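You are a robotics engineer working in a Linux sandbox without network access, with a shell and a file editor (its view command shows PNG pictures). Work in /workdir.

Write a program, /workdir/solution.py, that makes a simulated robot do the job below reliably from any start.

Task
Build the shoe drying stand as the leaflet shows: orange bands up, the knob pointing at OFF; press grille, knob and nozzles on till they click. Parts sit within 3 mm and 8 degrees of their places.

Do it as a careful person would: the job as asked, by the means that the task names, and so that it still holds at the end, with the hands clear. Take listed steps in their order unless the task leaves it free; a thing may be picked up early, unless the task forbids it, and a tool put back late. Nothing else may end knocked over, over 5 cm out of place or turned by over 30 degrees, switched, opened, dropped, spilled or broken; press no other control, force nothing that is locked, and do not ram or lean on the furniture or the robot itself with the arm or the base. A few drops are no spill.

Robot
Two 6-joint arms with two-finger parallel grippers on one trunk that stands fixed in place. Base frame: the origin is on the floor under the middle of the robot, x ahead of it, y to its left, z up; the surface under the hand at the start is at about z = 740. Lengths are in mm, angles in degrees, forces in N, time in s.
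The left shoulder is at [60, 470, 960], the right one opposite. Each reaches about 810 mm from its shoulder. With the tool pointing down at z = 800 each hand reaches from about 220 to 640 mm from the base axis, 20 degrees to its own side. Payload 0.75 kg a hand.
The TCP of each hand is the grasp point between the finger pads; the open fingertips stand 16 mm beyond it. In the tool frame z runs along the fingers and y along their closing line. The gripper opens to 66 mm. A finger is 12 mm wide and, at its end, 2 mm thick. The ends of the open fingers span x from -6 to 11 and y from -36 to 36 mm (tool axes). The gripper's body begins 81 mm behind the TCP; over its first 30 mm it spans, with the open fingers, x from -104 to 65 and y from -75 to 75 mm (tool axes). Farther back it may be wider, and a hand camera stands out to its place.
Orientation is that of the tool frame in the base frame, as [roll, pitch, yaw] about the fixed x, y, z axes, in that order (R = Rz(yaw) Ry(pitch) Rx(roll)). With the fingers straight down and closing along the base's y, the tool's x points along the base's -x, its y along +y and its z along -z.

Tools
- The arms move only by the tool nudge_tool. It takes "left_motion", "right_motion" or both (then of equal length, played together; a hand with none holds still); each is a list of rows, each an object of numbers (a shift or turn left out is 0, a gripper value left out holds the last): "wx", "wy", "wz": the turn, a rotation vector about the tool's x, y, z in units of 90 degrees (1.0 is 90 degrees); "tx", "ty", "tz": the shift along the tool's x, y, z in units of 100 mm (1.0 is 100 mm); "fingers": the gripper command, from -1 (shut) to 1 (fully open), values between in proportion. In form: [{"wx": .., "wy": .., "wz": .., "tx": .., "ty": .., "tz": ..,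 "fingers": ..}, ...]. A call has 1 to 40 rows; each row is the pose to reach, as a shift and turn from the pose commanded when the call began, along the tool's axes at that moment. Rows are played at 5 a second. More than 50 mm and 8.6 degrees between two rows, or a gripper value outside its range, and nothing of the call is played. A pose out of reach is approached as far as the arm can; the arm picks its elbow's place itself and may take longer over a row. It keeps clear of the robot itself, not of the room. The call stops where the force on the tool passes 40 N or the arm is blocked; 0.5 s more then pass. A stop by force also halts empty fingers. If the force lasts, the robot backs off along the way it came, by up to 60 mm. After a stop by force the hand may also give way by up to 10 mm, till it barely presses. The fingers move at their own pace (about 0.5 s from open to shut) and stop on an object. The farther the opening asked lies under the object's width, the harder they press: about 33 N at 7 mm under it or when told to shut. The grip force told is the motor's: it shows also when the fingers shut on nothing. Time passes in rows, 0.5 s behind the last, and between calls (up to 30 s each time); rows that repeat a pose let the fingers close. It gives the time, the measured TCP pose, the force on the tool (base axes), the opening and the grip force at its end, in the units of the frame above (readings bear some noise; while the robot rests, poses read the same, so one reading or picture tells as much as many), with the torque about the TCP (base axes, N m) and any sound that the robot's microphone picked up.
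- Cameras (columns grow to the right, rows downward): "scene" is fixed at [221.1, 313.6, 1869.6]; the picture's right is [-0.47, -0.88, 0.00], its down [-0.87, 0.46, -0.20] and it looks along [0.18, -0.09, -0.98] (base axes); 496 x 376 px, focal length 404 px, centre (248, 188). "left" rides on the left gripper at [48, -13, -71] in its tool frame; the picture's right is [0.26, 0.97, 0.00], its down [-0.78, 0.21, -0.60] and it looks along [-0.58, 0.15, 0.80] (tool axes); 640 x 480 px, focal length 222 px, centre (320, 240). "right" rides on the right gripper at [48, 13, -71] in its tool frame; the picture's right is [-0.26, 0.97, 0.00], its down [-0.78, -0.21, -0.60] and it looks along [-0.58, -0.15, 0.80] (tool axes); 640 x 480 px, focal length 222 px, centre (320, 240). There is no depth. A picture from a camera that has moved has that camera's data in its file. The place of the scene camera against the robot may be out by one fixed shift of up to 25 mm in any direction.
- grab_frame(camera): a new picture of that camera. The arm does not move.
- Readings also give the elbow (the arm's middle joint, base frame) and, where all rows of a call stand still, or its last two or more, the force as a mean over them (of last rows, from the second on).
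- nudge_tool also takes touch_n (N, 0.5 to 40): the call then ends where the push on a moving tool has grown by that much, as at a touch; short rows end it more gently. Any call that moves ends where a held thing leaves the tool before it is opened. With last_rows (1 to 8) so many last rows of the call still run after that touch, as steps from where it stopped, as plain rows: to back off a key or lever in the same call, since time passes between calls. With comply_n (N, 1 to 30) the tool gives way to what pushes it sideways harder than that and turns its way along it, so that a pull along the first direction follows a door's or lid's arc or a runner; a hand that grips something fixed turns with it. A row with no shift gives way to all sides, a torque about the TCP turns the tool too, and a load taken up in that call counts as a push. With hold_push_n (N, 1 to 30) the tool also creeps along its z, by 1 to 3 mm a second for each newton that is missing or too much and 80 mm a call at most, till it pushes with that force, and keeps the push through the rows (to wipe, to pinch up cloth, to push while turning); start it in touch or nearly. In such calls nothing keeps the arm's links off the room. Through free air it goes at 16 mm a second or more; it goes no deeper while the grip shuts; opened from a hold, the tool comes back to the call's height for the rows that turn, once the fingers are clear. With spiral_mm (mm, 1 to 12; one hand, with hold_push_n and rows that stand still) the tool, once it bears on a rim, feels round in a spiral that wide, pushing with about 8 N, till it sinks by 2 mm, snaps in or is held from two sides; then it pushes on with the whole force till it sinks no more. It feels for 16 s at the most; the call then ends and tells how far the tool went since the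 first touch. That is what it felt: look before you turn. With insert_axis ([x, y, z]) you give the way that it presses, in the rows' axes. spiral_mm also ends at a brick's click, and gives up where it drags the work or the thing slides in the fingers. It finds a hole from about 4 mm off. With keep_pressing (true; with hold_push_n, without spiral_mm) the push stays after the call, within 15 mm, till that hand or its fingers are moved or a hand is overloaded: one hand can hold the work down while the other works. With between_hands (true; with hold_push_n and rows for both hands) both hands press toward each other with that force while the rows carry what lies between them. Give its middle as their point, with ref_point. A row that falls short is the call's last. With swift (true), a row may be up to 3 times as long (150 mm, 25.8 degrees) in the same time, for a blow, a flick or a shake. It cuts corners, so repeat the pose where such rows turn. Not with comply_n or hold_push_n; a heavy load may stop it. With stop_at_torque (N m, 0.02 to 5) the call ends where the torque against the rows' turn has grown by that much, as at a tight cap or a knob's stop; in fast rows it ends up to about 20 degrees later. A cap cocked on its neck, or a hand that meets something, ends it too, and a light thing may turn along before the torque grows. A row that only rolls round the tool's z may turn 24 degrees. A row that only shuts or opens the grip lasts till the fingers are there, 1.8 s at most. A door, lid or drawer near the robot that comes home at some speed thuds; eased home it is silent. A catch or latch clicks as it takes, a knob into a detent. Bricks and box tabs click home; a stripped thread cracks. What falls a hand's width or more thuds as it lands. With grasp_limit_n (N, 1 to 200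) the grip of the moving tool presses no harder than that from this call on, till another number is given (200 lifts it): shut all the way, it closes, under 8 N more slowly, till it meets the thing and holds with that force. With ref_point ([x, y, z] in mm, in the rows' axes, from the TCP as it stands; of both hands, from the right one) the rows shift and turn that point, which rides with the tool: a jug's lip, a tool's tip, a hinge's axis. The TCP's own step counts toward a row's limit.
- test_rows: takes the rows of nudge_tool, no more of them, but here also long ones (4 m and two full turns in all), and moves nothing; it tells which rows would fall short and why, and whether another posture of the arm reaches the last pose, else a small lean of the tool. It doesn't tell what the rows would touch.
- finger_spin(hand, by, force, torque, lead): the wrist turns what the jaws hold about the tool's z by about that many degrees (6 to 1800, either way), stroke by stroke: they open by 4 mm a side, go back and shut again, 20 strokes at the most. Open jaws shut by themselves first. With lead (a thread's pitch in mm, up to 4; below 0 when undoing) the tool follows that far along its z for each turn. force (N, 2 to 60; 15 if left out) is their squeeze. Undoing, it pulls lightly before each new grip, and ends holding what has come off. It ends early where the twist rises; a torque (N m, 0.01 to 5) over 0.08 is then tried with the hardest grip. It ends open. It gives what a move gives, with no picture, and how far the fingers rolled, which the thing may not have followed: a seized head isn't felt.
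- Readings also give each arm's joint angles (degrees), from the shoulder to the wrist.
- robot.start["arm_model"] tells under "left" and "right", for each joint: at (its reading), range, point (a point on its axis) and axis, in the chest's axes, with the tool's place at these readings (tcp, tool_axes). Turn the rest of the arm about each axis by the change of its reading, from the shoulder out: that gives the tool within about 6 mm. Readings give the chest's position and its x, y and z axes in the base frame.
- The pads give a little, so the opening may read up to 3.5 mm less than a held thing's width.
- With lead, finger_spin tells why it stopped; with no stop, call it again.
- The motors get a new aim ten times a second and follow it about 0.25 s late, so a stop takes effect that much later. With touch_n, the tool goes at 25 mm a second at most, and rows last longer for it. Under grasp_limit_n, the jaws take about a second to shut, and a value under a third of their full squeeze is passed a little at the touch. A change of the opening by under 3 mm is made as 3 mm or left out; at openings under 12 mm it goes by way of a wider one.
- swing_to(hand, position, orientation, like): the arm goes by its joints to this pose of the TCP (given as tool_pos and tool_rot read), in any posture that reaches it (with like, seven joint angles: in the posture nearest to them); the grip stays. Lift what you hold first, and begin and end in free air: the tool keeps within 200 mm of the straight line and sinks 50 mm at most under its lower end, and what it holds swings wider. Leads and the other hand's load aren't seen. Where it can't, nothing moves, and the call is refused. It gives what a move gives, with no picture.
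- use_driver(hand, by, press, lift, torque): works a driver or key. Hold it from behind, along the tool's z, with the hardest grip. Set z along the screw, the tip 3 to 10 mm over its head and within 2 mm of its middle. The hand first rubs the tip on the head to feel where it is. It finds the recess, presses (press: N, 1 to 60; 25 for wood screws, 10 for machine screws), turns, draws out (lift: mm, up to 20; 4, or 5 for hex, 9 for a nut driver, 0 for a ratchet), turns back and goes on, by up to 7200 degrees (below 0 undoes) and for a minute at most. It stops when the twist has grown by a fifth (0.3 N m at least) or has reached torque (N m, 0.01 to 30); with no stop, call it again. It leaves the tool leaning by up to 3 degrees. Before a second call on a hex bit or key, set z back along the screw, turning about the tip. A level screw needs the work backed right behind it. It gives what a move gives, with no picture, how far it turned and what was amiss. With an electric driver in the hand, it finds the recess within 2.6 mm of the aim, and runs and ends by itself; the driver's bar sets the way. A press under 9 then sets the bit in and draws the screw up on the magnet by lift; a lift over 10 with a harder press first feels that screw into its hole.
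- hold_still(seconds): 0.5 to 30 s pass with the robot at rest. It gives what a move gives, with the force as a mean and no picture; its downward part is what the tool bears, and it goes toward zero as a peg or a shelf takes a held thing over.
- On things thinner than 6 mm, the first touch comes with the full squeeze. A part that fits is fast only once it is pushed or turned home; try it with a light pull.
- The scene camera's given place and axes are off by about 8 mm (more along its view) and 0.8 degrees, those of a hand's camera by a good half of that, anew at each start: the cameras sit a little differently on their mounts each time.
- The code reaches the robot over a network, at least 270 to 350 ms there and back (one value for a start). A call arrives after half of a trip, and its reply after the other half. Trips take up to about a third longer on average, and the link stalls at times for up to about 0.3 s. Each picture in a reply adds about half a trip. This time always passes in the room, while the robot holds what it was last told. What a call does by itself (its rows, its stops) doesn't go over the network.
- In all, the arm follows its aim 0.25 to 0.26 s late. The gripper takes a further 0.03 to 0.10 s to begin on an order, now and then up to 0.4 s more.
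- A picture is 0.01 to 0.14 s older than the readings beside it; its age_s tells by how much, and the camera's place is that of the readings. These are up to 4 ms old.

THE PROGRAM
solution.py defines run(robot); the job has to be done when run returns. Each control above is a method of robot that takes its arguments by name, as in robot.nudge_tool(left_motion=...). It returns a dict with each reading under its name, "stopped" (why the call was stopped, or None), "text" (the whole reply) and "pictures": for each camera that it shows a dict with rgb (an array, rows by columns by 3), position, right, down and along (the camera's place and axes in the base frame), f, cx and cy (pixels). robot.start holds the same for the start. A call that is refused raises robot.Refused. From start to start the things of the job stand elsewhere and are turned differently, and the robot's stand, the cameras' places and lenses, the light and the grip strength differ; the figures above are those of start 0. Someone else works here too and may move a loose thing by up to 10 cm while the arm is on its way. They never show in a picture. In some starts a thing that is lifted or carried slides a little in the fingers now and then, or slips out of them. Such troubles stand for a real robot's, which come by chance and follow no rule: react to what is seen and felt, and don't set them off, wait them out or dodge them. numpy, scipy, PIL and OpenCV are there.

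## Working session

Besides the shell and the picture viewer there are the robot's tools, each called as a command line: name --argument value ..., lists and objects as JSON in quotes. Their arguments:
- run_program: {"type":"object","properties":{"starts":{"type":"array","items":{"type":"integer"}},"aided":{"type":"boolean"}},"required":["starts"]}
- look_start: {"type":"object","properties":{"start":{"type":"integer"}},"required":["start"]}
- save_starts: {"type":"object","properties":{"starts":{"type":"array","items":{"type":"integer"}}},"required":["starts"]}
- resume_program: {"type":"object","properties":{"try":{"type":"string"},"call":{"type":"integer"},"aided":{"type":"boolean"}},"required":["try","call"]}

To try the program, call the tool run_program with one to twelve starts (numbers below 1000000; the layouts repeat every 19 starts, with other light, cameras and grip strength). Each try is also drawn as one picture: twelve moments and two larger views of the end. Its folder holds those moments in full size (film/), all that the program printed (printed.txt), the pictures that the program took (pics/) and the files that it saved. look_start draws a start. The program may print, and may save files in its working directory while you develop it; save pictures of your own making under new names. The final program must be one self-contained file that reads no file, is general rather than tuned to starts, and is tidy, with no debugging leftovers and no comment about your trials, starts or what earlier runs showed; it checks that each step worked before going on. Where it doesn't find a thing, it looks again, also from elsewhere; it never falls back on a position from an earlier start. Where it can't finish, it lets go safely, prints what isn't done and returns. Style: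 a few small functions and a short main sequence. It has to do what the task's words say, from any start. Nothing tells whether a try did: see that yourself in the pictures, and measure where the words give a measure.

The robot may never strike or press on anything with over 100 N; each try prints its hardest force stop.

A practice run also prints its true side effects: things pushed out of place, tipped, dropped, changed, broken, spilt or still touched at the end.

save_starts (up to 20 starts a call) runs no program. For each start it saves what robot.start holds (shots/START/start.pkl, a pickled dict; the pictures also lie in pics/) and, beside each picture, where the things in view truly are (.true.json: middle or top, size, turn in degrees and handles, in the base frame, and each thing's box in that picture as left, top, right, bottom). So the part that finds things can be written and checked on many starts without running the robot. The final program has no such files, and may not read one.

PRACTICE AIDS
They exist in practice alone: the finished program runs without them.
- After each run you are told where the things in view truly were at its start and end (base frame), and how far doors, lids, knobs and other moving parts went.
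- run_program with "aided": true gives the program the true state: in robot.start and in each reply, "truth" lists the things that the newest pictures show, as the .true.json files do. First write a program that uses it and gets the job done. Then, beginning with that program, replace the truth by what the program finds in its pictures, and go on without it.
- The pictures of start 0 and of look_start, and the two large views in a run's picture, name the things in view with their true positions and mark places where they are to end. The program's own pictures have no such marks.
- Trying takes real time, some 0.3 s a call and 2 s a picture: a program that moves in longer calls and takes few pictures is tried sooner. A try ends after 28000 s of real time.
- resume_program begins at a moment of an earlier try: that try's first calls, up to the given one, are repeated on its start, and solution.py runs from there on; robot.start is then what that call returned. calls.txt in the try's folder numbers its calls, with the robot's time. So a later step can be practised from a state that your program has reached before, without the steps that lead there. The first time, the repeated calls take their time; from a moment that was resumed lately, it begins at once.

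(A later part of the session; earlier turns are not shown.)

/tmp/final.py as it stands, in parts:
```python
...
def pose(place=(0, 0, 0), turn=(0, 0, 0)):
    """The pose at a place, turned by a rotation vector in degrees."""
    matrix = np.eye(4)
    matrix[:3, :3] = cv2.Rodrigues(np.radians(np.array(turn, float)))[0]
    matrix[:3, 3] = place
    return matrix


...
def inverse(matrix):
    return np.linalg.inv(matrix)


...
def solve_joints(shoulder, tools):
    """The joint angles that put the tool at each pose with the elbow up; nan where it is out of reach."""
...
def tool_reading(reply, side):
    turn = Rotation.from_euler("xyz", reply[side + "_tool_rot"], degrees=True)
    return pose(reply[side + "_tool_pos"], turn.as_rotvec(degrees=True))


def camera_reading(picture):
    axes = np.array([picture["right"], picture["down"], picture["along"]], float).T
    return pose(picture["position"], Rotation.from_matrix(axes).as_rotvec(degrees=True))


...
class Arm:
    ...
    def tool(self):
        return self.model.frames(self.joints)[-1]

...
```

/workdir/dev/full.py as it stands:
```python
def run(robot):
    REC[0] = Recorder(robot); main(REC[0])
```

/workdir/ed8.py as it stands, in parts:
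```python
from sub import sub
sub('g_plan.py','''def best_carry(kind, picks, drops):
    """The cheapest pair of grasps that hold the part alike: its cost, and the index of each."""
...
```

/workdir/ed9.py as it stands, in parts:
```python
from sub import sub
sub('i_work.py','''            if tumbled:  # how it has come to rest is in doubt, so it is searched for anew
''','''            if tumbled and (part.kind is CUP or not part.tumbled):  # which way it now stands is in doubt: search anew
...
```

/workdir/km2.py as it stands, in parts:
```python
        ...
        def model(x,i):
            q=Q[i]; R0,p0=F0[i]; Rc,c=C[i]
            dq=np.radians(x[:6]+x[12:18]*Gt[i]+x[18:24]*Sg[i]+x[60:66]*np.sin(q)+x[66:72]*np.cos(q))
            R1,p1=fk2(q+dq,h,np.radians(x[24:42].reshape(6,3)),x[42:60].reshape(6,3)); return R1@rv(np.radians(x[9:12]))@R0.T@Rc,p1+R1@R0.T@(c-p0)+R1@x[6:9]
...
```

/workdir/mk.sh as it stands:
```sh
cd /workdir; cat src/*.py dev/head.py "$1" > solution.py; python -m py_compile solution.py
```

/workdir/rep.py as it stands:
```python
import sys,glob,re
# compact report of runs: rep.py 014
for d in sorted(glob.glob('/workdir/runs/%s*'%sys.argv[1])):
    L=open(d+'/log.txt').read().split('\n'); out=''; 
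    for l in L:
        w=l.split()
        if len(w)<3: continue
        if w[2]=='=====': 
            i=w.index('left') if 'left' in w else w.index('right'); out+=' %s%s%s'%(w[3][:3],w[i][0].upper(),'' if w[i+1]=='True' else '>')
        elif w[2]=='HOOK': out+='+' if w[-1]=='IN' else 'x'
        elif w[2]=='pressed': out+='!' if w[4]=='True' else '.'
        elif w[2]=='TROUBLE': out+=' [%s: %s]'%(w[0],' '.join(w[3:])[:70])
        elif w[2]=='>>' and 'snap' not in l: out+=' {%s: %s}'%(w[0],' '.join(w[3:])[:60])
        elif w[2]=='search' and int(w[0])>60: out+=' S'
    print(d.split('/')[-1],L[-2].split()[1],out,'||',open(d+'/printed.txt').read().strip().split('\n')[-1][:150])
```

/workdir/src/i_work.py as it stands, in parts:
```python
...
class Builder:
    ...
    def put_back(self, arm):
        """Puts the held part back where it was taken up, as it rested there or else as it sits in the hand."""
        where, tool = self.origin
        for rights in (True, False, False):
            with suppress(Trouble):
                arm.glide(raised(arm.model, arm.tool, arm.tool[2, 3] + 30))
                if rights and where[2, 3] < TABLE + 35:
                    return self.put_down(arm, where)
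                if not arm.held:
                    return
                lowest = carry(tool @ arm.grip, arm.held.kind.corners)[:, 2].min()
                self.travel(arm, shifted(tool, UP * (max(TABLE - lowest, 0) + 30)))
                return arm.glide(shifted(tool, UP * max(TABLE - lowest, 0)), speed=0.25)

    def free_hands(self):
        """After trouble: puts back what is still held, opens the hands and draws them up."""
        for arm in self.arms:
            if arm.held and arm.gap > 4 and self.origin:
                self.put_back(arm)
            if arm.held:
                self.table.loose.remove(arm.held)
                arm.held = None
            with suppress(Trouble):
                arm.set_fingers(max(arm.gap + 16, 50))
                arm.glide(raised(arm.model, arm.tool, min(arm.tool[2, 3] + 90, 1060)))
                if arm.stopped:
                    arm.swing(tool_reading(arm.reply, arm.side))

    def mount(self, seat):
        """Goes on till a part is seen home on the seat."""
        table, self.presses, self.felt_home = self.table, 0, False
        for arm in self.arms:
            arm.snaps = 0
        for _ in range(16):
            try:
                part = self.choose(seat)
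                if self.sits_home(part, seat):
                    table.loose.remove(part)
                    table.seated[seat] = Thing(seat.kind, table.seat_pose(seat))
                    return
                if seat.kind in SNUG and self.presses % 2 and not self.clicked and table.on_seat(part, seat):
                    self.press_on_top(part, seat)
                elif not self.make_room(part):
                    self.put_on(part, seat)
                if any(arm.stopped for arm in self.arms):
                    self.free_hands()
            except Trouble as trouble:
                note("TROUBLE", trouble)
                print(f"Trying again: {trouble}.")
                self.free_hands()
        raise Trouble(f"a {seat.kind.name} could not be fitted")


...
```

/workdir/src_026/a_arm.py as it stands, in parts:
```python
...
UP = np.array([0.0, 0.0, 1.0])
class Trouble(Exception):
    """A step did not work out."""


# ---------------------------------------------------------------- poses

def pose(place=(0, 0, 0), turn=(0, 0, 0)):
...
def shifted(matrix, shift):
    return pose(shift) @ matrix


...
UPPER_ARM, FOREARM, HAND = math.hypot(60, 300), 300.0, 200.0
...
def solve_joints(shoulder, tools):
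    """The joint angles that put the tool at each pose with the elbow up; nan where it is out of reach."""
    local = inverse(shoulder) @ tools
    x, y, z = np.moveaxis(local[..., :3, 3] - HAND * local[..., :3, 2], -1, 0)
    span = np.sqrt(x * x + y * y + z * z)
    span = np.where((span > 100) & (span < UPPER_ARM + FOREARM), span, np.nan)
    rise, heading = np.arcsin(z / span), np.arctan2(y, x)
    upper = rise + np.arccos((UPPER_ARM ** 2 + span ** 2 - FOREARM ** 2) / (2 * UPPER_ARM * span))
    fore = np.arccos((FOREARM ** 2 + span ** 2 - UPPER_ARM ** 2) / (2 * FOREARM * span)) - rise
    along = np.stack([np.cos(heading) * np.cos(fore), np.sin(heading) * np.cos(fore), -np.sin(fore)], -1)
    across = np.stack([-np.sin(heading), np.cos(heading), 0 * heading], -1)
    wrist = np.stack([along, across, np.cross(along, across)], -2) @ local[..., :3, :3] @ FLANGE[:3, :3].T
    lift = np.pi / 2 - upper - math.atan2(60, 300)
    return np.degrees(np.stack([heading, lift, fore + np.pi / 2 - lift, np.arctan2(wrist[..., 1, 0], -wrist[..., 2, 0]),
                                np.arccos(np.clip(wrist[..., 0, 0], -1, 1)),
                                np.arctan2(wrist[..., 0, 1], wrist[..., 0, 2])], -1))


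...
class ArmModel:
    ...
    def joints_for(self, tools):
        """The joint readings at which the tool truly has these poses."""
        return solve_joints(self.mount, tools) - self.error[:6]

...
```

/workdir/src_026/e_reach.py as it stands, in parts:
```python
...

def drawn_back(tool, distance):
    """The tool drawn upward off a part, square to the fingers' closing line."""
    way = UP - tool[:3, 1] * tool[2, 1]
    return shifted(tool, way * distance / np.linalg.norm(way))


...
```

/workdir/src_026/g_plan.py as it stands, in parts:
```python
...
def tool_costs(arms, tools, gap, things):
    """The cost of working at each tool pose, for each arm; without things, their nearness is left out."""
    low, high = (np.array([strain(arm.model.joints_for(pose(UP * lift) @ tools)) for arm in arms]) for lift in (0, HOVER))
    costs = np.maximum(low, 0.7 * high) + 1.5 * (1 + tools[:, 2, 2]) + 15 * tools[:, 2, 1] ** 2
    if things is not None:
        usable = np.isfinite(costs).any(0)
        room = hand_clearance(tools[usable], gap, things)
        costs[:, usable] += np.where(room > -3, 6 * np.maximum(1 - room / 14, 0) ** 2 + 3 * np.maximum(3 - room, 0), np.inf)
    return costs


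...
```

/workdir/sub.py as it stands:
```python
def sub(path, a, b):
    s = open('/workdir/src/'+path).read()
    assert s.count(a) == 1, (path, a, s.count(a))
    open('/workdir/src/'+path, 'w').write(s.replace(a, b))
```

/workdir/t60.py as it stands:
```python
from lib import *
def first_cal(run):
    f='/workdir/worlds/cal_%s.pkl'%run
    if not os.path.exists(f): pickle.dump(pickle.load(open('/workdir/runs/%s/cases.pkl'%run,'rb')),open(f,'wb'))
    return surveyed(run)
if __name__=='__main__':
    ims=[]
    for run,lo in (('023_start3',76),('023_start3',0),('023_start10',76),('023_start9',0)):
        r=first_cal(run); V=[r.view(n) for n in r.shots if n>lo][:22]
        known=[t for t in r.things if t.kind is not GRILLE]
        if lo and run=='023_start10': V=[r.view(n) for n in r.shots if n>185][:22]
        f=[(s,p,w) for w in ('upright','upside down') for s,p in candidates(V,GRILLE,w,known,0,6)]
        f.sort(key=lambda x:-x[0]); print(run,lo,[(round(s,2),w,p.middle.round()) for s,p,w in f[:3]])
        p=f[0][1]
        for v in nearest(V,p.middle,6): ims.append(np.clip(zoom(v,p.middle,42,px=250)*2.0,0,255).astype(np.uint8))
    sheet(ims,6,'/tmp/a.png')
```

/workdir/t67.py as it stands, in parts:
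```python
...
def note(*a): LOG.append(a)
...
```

```bash
cd /workdir; python rep.py 026 | cut -c1-600; tail -12 runs/026_start47/log.txt | cut -c1-200; cat > t68.py <<'E'
from t60 import *
r=first_cal('026_start47')
for i in range(len(r.calls)-6,len(r.calls)):
    n,kw,rep=r.calls[i]
    print(i+1,n,list(kw),{k:rep[k] for k in rep if 'joint' in k or 'tool_pos' in k}, rep.get('stopped'))
pic=list(rep['pictures'].values())[0]; print({k:v for k,v in pic.items() if k!='rgb'})
side=kw['camera']; m=r.models[side]; print(side,m.error[:6]); T=camera_reading(pic)@inverse(m.bracket); print(T, solve_joints(m.shoulder,T)); print(tool_reading(r.calls[-2][2],side), solve_joints(m.shoulder,tool_reading(r.calls[-2][2],side)))
E
python t68.py | cut -c1-330
```

```text
026_start37 t1128  filL+. griL+.! knoR+..! driL+. driL+. driL+. driR+. shoL+. shoR> shoL+. lonL+. lonR+. cedL+. cedL+. cedR> cedL+. cedR+. nozL+! nozL+! nozR+.! nozR+.! || The stand is built.
026_start38 t1078  filL+... griL+.! knoL+! driL+. driL+. driL+. driL+. shoL+. shoL+. lonL+. lonL+. cedL+. cedL+. cedL+. cedR> cedL+. nozL+! nozL+.! nozL+! nozR+.! || The stand is built.
026_start39 t1297  filL+. griL+.! knoR> knoL+! driL+. driL+. driR> driL+. driR+. shoL+. shoL+. lonL+. lonL+. cedL+. cedL [309: the cedar insert is not where it was] S cedL+. cedL+. cedR+. nozL+! nozLx+! nozR+.! nozR+.! || The stand is built.
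026_start42 t1156  filLx+.. griL+..! knoL+! driR> driL+. driL+. driL+. driL+. shoL+. shoL+. lonR> lonL+. lonL+. cedL+... cedR> cedL+. cedL+. cedL+. nozR+.! nozL> nozL+! nozL+! nozL+.! || The stand is built.
026_start43 t1122  filL+. griL+.! knoL+! driR+. driL+. driL+. driL+. shoR+. shoL+. lonR> lonL+. lonL+. cedR+. cedL+. cedL+. cedL+. nozR> nozL+.! nozLx+.! nozL+! nozL+! || The stand is built.
026_start47 t998  filL+... griL+.! knoR> knoL+! driL+. driL+. driR> driL+. driR> driL+. shoL+. shoL+. lonL+. lonR> lonL+. cedL+. cedL+. cedL+. cedR> cedL+. nozL+! nozL> || cv2.error: OpenCV(4.12.0) /io/opencv/modules/imgproc/src/drawing.cpp:2404: error: (-215:Assertion failed) points.checkVector(2, CV_32S) >= 0 in functi
026_start48 t1266  filL+. griL+.! knoL+! driL+. driL [124: the drip cup is not where it was] S driL+. driL+. driL+. shoR> shoL+. shoL+. lonL+. lonL+. cedL+. cedL+. cedL+. cedL+. nozR+.! nozR> nozL+! nozL> nozLxx+.! nozL+! || The stand is built.
026_start50 t1675  cedL> lonR> filR> filL [146: the filter is not where it was] S filL+. griL+! knoL> knoL+! driL+. driL+. driR> driL+. driR+. shoL+. shoR> shoL+. lonL+. lonR+. cedL+. cedL+. cedL+. cedR+. nozL+! nozL> nozL+.! nozR+.! nozR> nozR+.! || The stand is built.
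399 t968 closed [-0.41 -0.77 -0.77] 38.10
399 t968 best turn 0 0.58
399 t968 tilt -20 0.54 5.53
401 t974 in hand [ 0.36  1.12 -0.1 ] [-1.4   0.4  -0.42] 0.66 -20.00 25
401 t974 stand [-0.32  0.65  0.14] 0.59
404 t986 HOOK nozzle 0 [ 5.4 -0.2  3.9] [-4.5 -1.1 -2. ] [-1.4 -0.4 -4.7] IN
405 t988 down 8.78
406 t990    >> heard: snap
407 t991 pressed 16 True -0.50
409 t995 after -0.69
412 t998 on seat [0.82 0.81 0.22 0.19 0.14 0.04] [ 0.28 -1.24  1.39]
412 t998 ===== nozzle left False 9.77 28.66 27.00
409 nudge_tool ['left_motion'] {'left_tool_pos': [548.1, 359.1, 886.1], 'left_joint angles': [-5.4, 37.3, 0.0, 83.3, 54.2, 74.6, -118.2], 'right_tool_pos': [322.1, -468.3, 1062.2], 'right_joint angles': [-0.9, -17.1, 0.0, 107.6, 1.6, 91.4, -1.6], "left joints allow a turn about the tool's z of": [50.0, -290.0]} None
410 nudge_tool ['left_motion'] {'left_tool_pos': [548.2, 359.4, 885.7], 'left_joint angles': [-5.4, 37.3, 0.0, 83.3, 54.0, 74.5, -118.3], 'right_tool_pos': [322.1, -468.3, 1062.2], 'right_joint angles': [-0.9, -17.1, 0.0, 107.6, 1.6, 91.4, -1.6], "left joints allow a turn about the tool's z of": [50.0, -290.0]} None
411 nudge_tool ['left_motion'] {'left_tool_pos': [547.1, 360.0, 953.8], 'left_joint angles': [-5.4, 31.3, 0.0, 79.6, 52.0, 80.5, -110.1], 'right_tool_pos': [322.1, -468.3, 1062.2], 'right_joint angles': [-0.9, -17.1, 0.0, 107.6, 1.6, 91.4, -1.6], "left joints allow a turn about the tool's z of": [60.0, -280.0]} None
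412 grab_frame ['camera'] {} None
413 nudge_tool ['left_motion'] {'left_tool_pos': [655.3, 261.2, 850.6], 'left_joint angles': [10.5, 71.4, 0.0, 13.8, 28.9, 88.1, 121.3], 'right_tool_pos': [322.1, -468.3, 1062.2], 'right_joint angles': [-0.9, -17.1, 0.0, 107.6, 1.6, 91.4, -1.6], "left joints allow a turn about the tool's z of": [290.0, -50.0]} None
414 grab_frame ['camera'] {} None
{'position': array([682.5, 260.6, 929.4]), 'right': array([-0.82, -0.5 ,  0.27]), 'down': array([-0.47,  0.86,  0.19]), 'along': array([-0.33,  0.03, -0.94]), 'f': 222.2, 'cx': 320.0, 'cy': 240.0, 'age_s': 0.035}
left [-0.17  0.04 -0.38  1.03 -0.08 -1.09]
[[  0.34  -0.94   0.01 655.44]
 [ -0.82  -0.3   -0.49 260.66]
 [  0.47   0.16  -0.87 846.96]
 [  0.     0.     0.     1.  ]] [-10.58    nan    nan    nan    nan    nan]
[[  0.34  -0.94   0.02 655.3 ]
 [ -0.82  -0.3   -0.49 261.2 ]
 [  0.47   0.15  -0.87 850.6 ]
 [  0.     0.     0.     1.  ]] [ -10.52   71.05   14.39  -28.9    87.92 -121.23]
```

```bash
cd /workdir && cat > t68.py <<'E'
from t60 import *
r=first_cal('026_start47'); m=r.models['left']
# track the command of the left arm
cmd=None
for i,(n,kw,rep) in enumerate(r.calls):
    if n=='swing_to' and kw['hand']=='left':
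        cmd=pose(kw['position'],Rotation.from_euler('xyz',kw['orientation'],degrees=True).as_rotvec(degrees=True))
    if n=='nudge_tool' and 'left_motion' in kw:
        rows=[cmd@pose([100*w.get(k,0) for k in('tx','ty','tz')],[90*w.get(k,0) for k in('wx','wy','wz')]) for w in kw['left_motion']]
        cmd=rows[-1]; got=tool_reading(rep,'left')
        if i>404 or i%40==0 or abs(solve_joints(m.shoulder,cmd)[2])<32: print(i+1,len(rows),solve_joints(m.shoulder,cmd),'got-cmd',solve_joints(m.shoulder,got)-solve_joints(m.shoulder,cmd),(got-cmd)[:3,3])
for T in rows: print(solve_joints(m.shoulder,T),T[:3,3])
print([l for l in r.calls[412][2]['text'].split('\n') if 'allow' not in l][:3])
E
python t68.py | cut -c1-200
```

```text
81 13 [-10.96  30.27  96.05 -25.76  57.31 113.91] got-cmd [-0.24  2.01 -0.32  0.49  0.51 -0.56] [ -5.43   0.08 -14.37]
121 3 [-38.36  44.14  68.06  -0.79  66.06 -55.44] got-cmd [-0.03  1.27  0.45 -0.    0.03 -0.03] [ -4.78   3.42 -13.98]
321 1 [-13.08  31.52  74.08  -0.46  72.7   17.26] got-cmd [-0.01  1.14  0.41 -0.    0.08  0.09] [ -3.48   0.71 -12.07]
406 8 [  5.75  37.62  84.1  -53.23  74.39 118.9 ] got-cmd [-0.24 -0.4  -0.65 -1.12  0.52 -0.34] [ 3.43 -4.24  9.3 ]
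407 3 [  5.51  36.08  83.01 -54.35  74.87 118.56] got-cmd [-0.01  1.12  0.44 -0.03 -0.01 -0.13] [ -3.35  -0.47 -11.2 ]
408 8 [  5.5   38.04  84.12 -52.25  73.9  118.43] got-cmd [-0.08 -0.85 -0.72 -1.86  0.81 -0.17] [ 5.08 -4.54 15.41]
409 3 [  5.42  36.05  82.96 -54.11  74.67 118.26] got-cmd [ 0.    1.13  0.46 -0.13  0.01 -0.01] [ -3.37  -0.57 -11.14]
410 1 [  5.42  36.05  82.96 -54.11  74.67 118.26] got-cmd [-0.01  1.12  0.46  0.04 -0.1  -0.02] [ -3.27  -0.27 -11.54]
411 6 [  5.44  29.17  78.68 -52.08  80.85 109.98] got-cmd [-0.04  1.98  0.98  0.1  -0.32  0.13] [ -2.77  -0.21 -21.65]
413 39 [ -10.69   69.8    13.88  -28.92   87.66 -121.34] got-cmd [0.17 1.25 0.52 0.02 0.26 0.1 ] [ -3.71   2.6  -16.76]
[  5.1   30.46  78.26 -51.49  80.83 107.61] [550.5  358.69 965.26]
[  4.8   31.6   77.19 -51.05  81.08 103.09] [552.82 357.21 959.84]
[  4.35  32.32  75.59 -50.4   81.46  96.31] [556.21 354.95 960.08]
[  3.85  33.11  73.82 -49.66  81.87  88.79] [559.9  352.4  960.33]
[  3.35  33.9   72.04 -48.93  82.29  81.28] [563.51 349.82 960.56]
[  2.85  34.69  70.27 -48.21  82.71  73.78] [567.05 347.2  960.76]
[  2.36  35.49  68.5  -47.48  83.12  66.29] [570.51 344.54 960.94]
[  1.86  36.28  66.73 -46.75  83.54  58.81] [573.89 341.85 961.09]
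[  1.36  37.06  64.97 -46.02  83.95  51.33] [577.18 339.12 961.24]
[  0.87  37.85  63.2  -45.3   84.37  43.87] [580.4  336.37 961.36]
[  0.37  38.64  61.44 -44.58  84.78  36.42] [583.53 333.59 961.47]
[ -0.13  39.43  59.68 -43.85  85.19  28.97] [586.58 330.77 961.56]
[ -0.62  40.21  57.93 -43.13  85.6   21.54] [589.55 327.93 961.64]
[ -1.11  41.    56.18 -42.41  86.01  14.12] [592.43 325.07 961.7 ]
[ -1.61  41.78  54.42 -41.69  86.43   6.71] [595.22 322.18 961.76]
[ -2.1   42.56  52.68 -40.97  86.84  -0.69] [597.93 319.27 961.81]
[ -2.59  43.35  50.93 -40.25  87.24  -8.08] [600.54 316.34 961.84]
[ -3.08  44.13  49.19 -39.54  87.65 -15.45] [603.07 313.38 961.87]
[ -3.57  44.91  47.45 -38.82  88.06 -22.82] [605.51 310.42 961.9 ]
[ -4.06  45.69  45.71 -38.11  88.47 -30.17] [607.85 307.43 961.92]
[ -4.55  46.47  43.98 -37.39  88.88 -37.51] [610.1  304.43 961.93]
[ -5.04  47.24  42.25 -36.68  89.28 -44.84] [612.26 301.42 961.94]
[ -5.52  48.02  40.52 -35.97  89.69 -52.16] [614.33 298.39 961.95]
[ -6.01  48.79  38.79 -35.26  90.09 -59.46] [616.29 295.36 961.96]
[ -6.49  49.57  37.07 -34.55  90.5  -66.75] [618.17 292.32 961.97]
[ -6.98  50.34  35.35 -33.84  90.9  -74.03] [619.94 289.27 961.98]
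[ -7.46  51.11  33.63 -33.14  91.3  -81.3 ] [621.62 286.22 961.99]
[ -7.94  51.88  31.92 -32.43  91.71 -88.55] [623.19 283.17 962.  ]
[ -8.42  52.65  30.21 -31.73  92.11 -95.79] [624.67 280.12 962.01]
[  -8.9    53.42   28.5   -31.03   92.51 -103.02] [626.04 277.06 962.03]
[  -9.38   54.19   26.8   -30.33   92.91 -110.23] [627.31 274.02 962.04]
[  -9.86   54.95   25.1   -29.63   93.31 -117.43] [628.48 270.97 962.07]
[ -10.32   55.75   23.74  -28.97   93.4  -123.99] [629.96 267.97 960.03]
[ -10.42   57.72   26.3   -28.91   89.53 -121.88] [636.48 265.7  926.85]
[ -10.52   60.92   25.34  -29.03   86.87 -120.47] [645.02 262.82 899.38]
[ -10.6    64.49   22.94  -29.15   85.79 -119.98] [650.37 260.73 875.15]
[ -10.65   68.15   19.13  -29.11   86.14 -120.39] [653.49 259.59 856.71]
[ -10.68   69.8    15.65  -28.98   87.17 -121.06] [656.26 259.07 857.68]
[ -10.69   69.8    13.88  -28.92   87.66 -121.34] [659.01 258.6  867.36]
['t: 1011.6', 'left_tool_pos: [655.3, 261.2, 850.6]', 'left_tool_rot: [169.9, -28.0, -67.4]']
```

```bash
cd /workdir && grep -H "=====" runs/02[0126]*/log.txt | awk '{c=$(NF-2); if (c>4.5) print c, $1, $4, $5, $6, $7, $(NF-1), $NF}' | sed 's/runs.//; s/.log.txt//' | sort -rn | head -40; cat t8.py
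```

```text
24.73 020_start28:344 short tube left True 37.99 57.00
16.92 026_start50:589 nozzle right False 16.92 30.00 0.00
16.89 021_start31:529 nozzle right False 16.89 30.00 0.00
13.63 020_start22:447 nozzle left False 13.63 45.86 45.00
10.14 020_start35:371 nozzle left True 10.14 28.66 63.00
9.92 026_start47:89 knob right False 9.92 51.00 51.00
9.77 026_start48:447 nozzle left False 9.77 21.86 9.00
9.77 026_start47:412 nozzle left False 9.77 28.66 27.00
9.69 020_start29:577 nozzle left False 9.69 21.86 9.00
9.38 020_start28:79 knob right False 9.38 51.00 51.00
9.15 021_start31:178 knob left False 9.15 42.00 42.00
8.56 026_start50:232 knob left False 8.56 42.00 42.00
8.21 020_start26:376 nozzle left False 8.21 18.00 18.00
7.99 020_start29:264 short tube right False 51.00 51.00
7.94 026_start48:227 short tube right False 51.00 51.00
7.37 026_start48:330 cedar insert left True 33.00 33.00
7.29 020_start29:366 cedar insert left True 33.00 33.00
6.58 020_start28:559 short tube left True 60.00 30.00
6.49 026_start43:333 nozzle right False 6.49 20.51 18.00
6.36 022_start36:451 nozzle right False 6.36 20.00 0.00
5.75 020_start28:242 short tube left True 0.00 90.00
5.75 020_start19:601 nozzle left False 5.75 27.00 27.00
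5.72 022_start32:196 drip cup right False 21.00 21.00
5.69 022_start32:475 cedar insert right False 0.00 0.00
5.49 022_start34:403 nozzle left False 5.49 45.86 45.00
5.30 021_start20:226 short tube left True 48.00 48.00
4.87 020_start28:519 short tube left True 27.00 63.00
4.80 026_start39:233 short tube left True 51.00 51.00
4.65 020_start19:39 filter left True 4.65 30.00 30.00
4.54 022_start32:382 long tube left True 0.00 90.00
# planner simulation on surveyed worlds
from lib import *
import build as B
class Sim(Builder):
    o=''
    def pick(self,m):
        t=self.table; kind=m.part.kind; part=m.part; b=self; a=m.part.pose@m.grasp; g=m.goal@m.grasp
        room=hand_clearance(a[None],opening(kind),t.things(m.part))[0]
        self.o+=' %s%s%s%s'%(kind.name[:3],m.arm.side[0].upper(),'' if m.final else '>','(%.0f,r%.0f)'%(m.cost,room) if m.cost>5 or room<7 else '')
        if m.cost>7 or room<6:
            pc=hold_costs(b.arms,kind,part.pose,t.things(part)); free=hold_costs(b.arms,kind,part.pose); early=hold_costs(b.arms,kind,part.pose,[t.stand,t.leaflet])
            print('   ',kind.name,part.middle[:2].round(),'to',carry(m.goal,kind.middle)[:2].round(),'cost %.1f pick %.1f bare %.1f free %.1f'%(m.cost,pc.min(),early.min(),free.min()),'lean %.0f'%angle(-a[:3,2],UP),'tilt %.2f'%a[2,1],'room %.1f'%room,[x.kind.name for x in t.things(part) if hand_clearance(a[None],opening(kind),[x])[0]<=room+1 and room<12][:3],'drop room %.1f'%hand_clearance(g[None],opening(kind),t.things(part))[0])
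        route(m.arm.model,REST[m.arm.side],shifted(a,UP*HOVER),66,t.things())
        route(m.arm.model,a,shifted(g,UP*45),2*kind.radius,t.things(part),carry(inverse(m.grasp),kind.corners))
        self.part=part
    def put_down(self,arm,where): self.part.put(where)
    def slide_base(self,goal):
        self.o+=' BASE%s'%(goal.middle-self.table.stand.middle).round(); self.table.stand.put(goal.pose)
def table_for(k):
    arms,T=world(k); t=Table.__new__(Table); t.stand=[x for x in T if x.kind is STAND][0]; t.leaflet=[x for x in T if x.kind is LEAFLET][0]
    t.loose=[x for x in T if x.kind not in(STAND,LEAFLET)]; t.seated={}; t.stale=False; t.blanks=[]; t.stand_home=t.stand.middle
    places = np.array([thing.middle for thing in t.things(t.leaflet)])
    x,y,_=places.T; edge=200 if k in (0,5,11) else 300 if k in (3,10,12,16) else 250
    t.spots = grid((edge + 64, x.max()), (y.min() + 20, y.max() - 20), 30, 0).reshape(-1, 3)
    b=Sim(FakeRobot(k)); b.arms=arms; b.table=t; return b
if __name__=='__main__':
  for k in map(int,sys.argv[1:]):
    b=table_for(k); t=b.table; t0=time.time()
    for seat in SEATS:
        part=b.choose(seat)
        try:
            while b.make_room(part): b.o+='*'; part=b.choose(seat)
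            for rep in range(4):
                m=b.next_move(part,seat,t.spots); m.arm.failures.clear(); b.pick(m); m.part.put(m.goal)
                if m.final: break
        except Trouble as e: b.o+='[!!%s %s]'%(str(e)[:20],part.middle[:2].round())
        t.loose.remove(part); t.seated[seat]=Thing(seat.kind,t.seat_pose(seat))
    print(k,'%.0fs'%(time.time()-t0),b.o,flush=True)
```

```bash
cd /workdir && cat > ed10.py <<'E'
from sub import sub
sub('a_arm.py','''    span = np.where((span > 100) & (span < UPPER_ARM + FOREARM), span, np.nan)
    rise, heading = np.arcsin(z / span), np.arctan2(y, x)
''','''    rise, heading = np.arcsin(z / span), np.arctan2(y, x)
    span = np.where((span > 100) & (span < UPPER_ARM + FOREARM + 5), np.minimum(span, UPPER_ARM + FOREARM - 0.01), np.nan)
''')
sub('e_reach.py','''def drawn_back(tool, distance):
    """The tool drawn upward off a part, square to the fingers' closing line."""
    way = UP - tool[:3, 1] * tool[2, 1]
    return shifted(tool, way * distance / np.linalg.norm(way))''','''def drawn_back(tools, distance):
    """The tool, or each of them, drawn upward off a part, square to the fingers' closing line."""
    ways, drawn = UP - tools[..., :3, 1] * tools[..., 2, 1, None], tools.copy()
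    drawn[..., :3, 3] += ways * distance / np.linalg.norm(ways, axis=-1, keepdims=True)
    return drawn''')
sub('g_plan.py','arm.model.joints_for(pose(UP * lift) @ tools)','arm.model.joints_for(drawn_back(tools, lift))')
sub('a_arm.py','''    """A step did not work out."""
''','''    """A step did not work out."""


SETBACKS = Trouble, ValueError, cv2.error  # the last two come from pictures or poses that the geometry cannot digest
''')
sub('i_work.py','''            except Trouble as trouble:
                note("TROUBLE", trouble)''','''            except SETBACKS as trouble:
                note("TROUBLE", trouble, "" if isinstance(trouble, Trouble) else __import__("traceback").format_exc())''')
sub('i_work.py','''    except Trouble as trouble:
        print(f"Stopped''','''    except SETBACKS as trouble:
        print(f"Stopped''')
sub('i_work.py','''        for rights in (True, False, False):
            with suppress(Trouble):''','''        for rights in (True, False, False):
            with suppress(*SETBACKS):''')
sub('i_work.py','''            if arm.held:
                self.table.loose.remove(arm.held)
                arm.held = None
''','''            self.table.loose = [part for part in self.table.loose if part is not arm.held]
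            arm.held = None
''')
E
python ed10.py; (python t8.py 0 1 2 3 4 5 6 7 8 9 > o1.txt 2>&1 &); timeout 570 python t8.py 10 11 12 13 14 15 16 17 18 > o2.txt 2>&1; cat o1.txt o2.txt | cut -c1-230
```

```text
0 76s  filL griL knoL driL driL driL driL shoL shoL lonL lonL cedL cedL cedL cedR> cedL nozL nozL nozL(3,r7) nozR
1 69s  filL griL knoR> knoL driL driL driR> driL driR shoL shoL(5,r15) lonL lonL cedL cedL cedL cedR nozL nozL nozR nozR
2 63s  filL griL knoL driL driL driL driL shoL shoL lonL lonL cedL cedL cedR> cedL cedR> cedL nozL nozL nozR> nozL nozR
    nozzle [649.  47.] to [394. 602.] cost 13.8 pick 9.5 bare 8.4 free 5.4 lean 46 tilt 0.17 room 3.5 ['base', 'long tube'] drop room 40.0
3 59s  filL griL knoL driL driL driL driR> driL shoL shoL lonL lonL cedL cedL cedL cedR> cedL nozL nozL nozL nozL>(14,r4) nozL
4 56s  filL griL knoL driR> driL driL driL driL shoL shoL lonR> lonL lonL cedL cedR> cedL cedL cedL nozR nozL> nozL nozL nozL
5 91s  filL griL knoL driR driL driL driL shoR shoL lonR> lonL lonL cedR cedL cedL cedL nozR>(7,r19) nozL nozL nozL nozL
6 72s  filL griL knoL driL driL driL driL shoL shoR> shoL lonL lonL cedL cedL cedL cedL nozL nozL nozR> nozL nozR> nozL
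    nozzle [625. 377.] to [344. 601.] cost 9.3 pick 5.6 bare 5.6 free 0.1 lean 18 tilt 0.00 room 2.7 ['base'] drop room 40.0
7 64s  filL griL knoL driL driL driL driR> driL shoL shoL lonL lonR cedL cedL cedR> cedL cedR> cedL nozL nozL>(9,r3) nozL nozL nozR
    short tube [668. -33.] to [364.   3.] cost 7.9 pick 4.6 bare 4.6 free 4.6 lean 57 tilt 0.00 room 40.0 [] drop room 16.5
    cedar insert [671. 120.] to [516. 220.] cost 7.7 pick 5.9 bare 3.7 free 1.3 lean 33 tilt 0.00 room 4.5 ['base'] drop room 8.1
    nozzle [692. 280.] to [364. 123.] cost 9.6 pick 5.7 bare 5.7 free 2.3 lean 22 tilt 0.34 room 7.0 ['base', 'knob'] drop room 40.0
10 61s  filL griL knoL driL driL driL driL shoR>(8,r40) shoL shoL lonL lonL cedL cedL(8,r5) cedL cedL nozR nozR> nozL nozL>(10,r7) nozL nozL
11 77s  filR> filL griL knoL driL driL driL driR> driL shoL shoR> shoL lonL lonL cedL cedL cedL cedL nozL nozL> nozL nozL nozR> nozL
    knob [685. 126.] to [364. 138.] cost 8.0 pick 4.6 bare 4.6 free 3.0 lean 42 tilt 0.00 room 14.2 [] drop room 15.6
    nozzle [ 676. -126.] to [ 364. -162.] cost 16.9 pick 11.5 bare 11.5 free 8.4 lean 30 tilt 0.50 room 15.9 [] drop room 40.0
12 147s  cedL>* BASE[-39.   0.   0.]* lonR>* filR> filL griL knoL>(8,r14) knoL driL driL driR> driL driR shoL shoR> shoL lonL lonR cedL cedL cedL cedR nozL nozL> nozL nozR nozR>(17,r16) nozR
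13 69s  filL griL knoL> knoL driL driL driR> driL driR>(6,r14) driL shoL shoR> shoL lonL lonL cedL cedL cedL cedR>(6,r40) cedL nozL nozL nozL nozR
14 58s  filL griL knoL> knoL driR driR> driL driL driL shoL shoL lonL lonL cedL cedL cedL cedL nozR nozR> nozL nozL nozL
15 62s  filL griL knoL driL driL driL driR> driL shoL shoR> shoL lonL lonL cedL cedL cedL cedR> cedL nozL nozL>(6,r23) nozL nozR> nozL nozR
    nozzle [686. 190.] to [554. 157.] cost 10.3 pick 6.9 bare 4.2 free 2.3 lean 29 tilt -0.17 room 8.2 ['nozzle'] drop room 12.7
16 68s  filL griL knoL driL driL driR> driL driR shoL shoL lonL lonR cedL cedL cedL cedR nozL nozL(10,r8) nozR nozR> nozR
```

```bash
cd /workdir && sleep 100; tail -4 o1.txt | cut -c1-230; python t8.py 17 18 | cut -c1-230; python mkfinal.py /tmp/final.py
```

```text
6 72s  filL griL knoL driL driL driL driL shoL shoR> shoL lonL lonL cedL cedL cedL cedL nozL nozL nozR> nozL nozR> nozL
    nozzle [625. 377.] to [344. 601.] cost 9.3 pick 5.6 bare 5.6 free 0.1 lean 18 tilt 0.00 room 2.7 ['base'] drop room 40.0
7 64s  filL griL knoL driL driL driL driR> driL shoL shoL lonL lonR cedL cedL cedR> cedL cedR> cedL nozL nozL>(9,r3) nozL nozL nozR
8 62s  filR> filL griL knoL driL driL driR> driL driR> driL shoL shoL lonL lonR> lonL cedL cedL cedL cedL nozL nozL nozR> nozL nozR> nozL
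17 68s  filL griL knoL driL driL driL driR shoL shoL lonL lonR cedL cedL cedL cedL nozL nozL nozR>(6,r18) nozL nozR
18 49s  filL griL knoR driL driL driL driR shoL shoR> shoL lonL lonR cedL cedL cedR> cedL cedR nozL nozL nozR nozR
unused local hold_costs {'cost'}
1560 lines; note 0 open 0 ; over 120: 55 longest 155
```

```bash
cd /workdir && tail -3 o1.txt | cut -c1-230; pgrep -f t8.py; bash mk.sh dev/full.py; rm -rf src_027; cp -r src src_027
```

```text
    knob [608.  23.] to [314. -21.] cost 9.6 pick 6.3 bare 6.2 free 2.3 lean 51 tilt 0.00 room 11.0 ['base', 'drip cup'] drop room 11.2
    nozzle [642. 247.] to [404. 669.] cost 10.4 pick 6.7 bare 4.4 free 0.4 lean 37 tilt -0.17 room 4.0 ['base'] drop room 40.0
9 76s  filL griL knoR>(10,r11) knoL driL driL driR> driL driL shoL shoL lonL lonR> lonL cedL cedL cedL cedR> cedL nozL nozL>(10,r4) nozL nozL nozL
```

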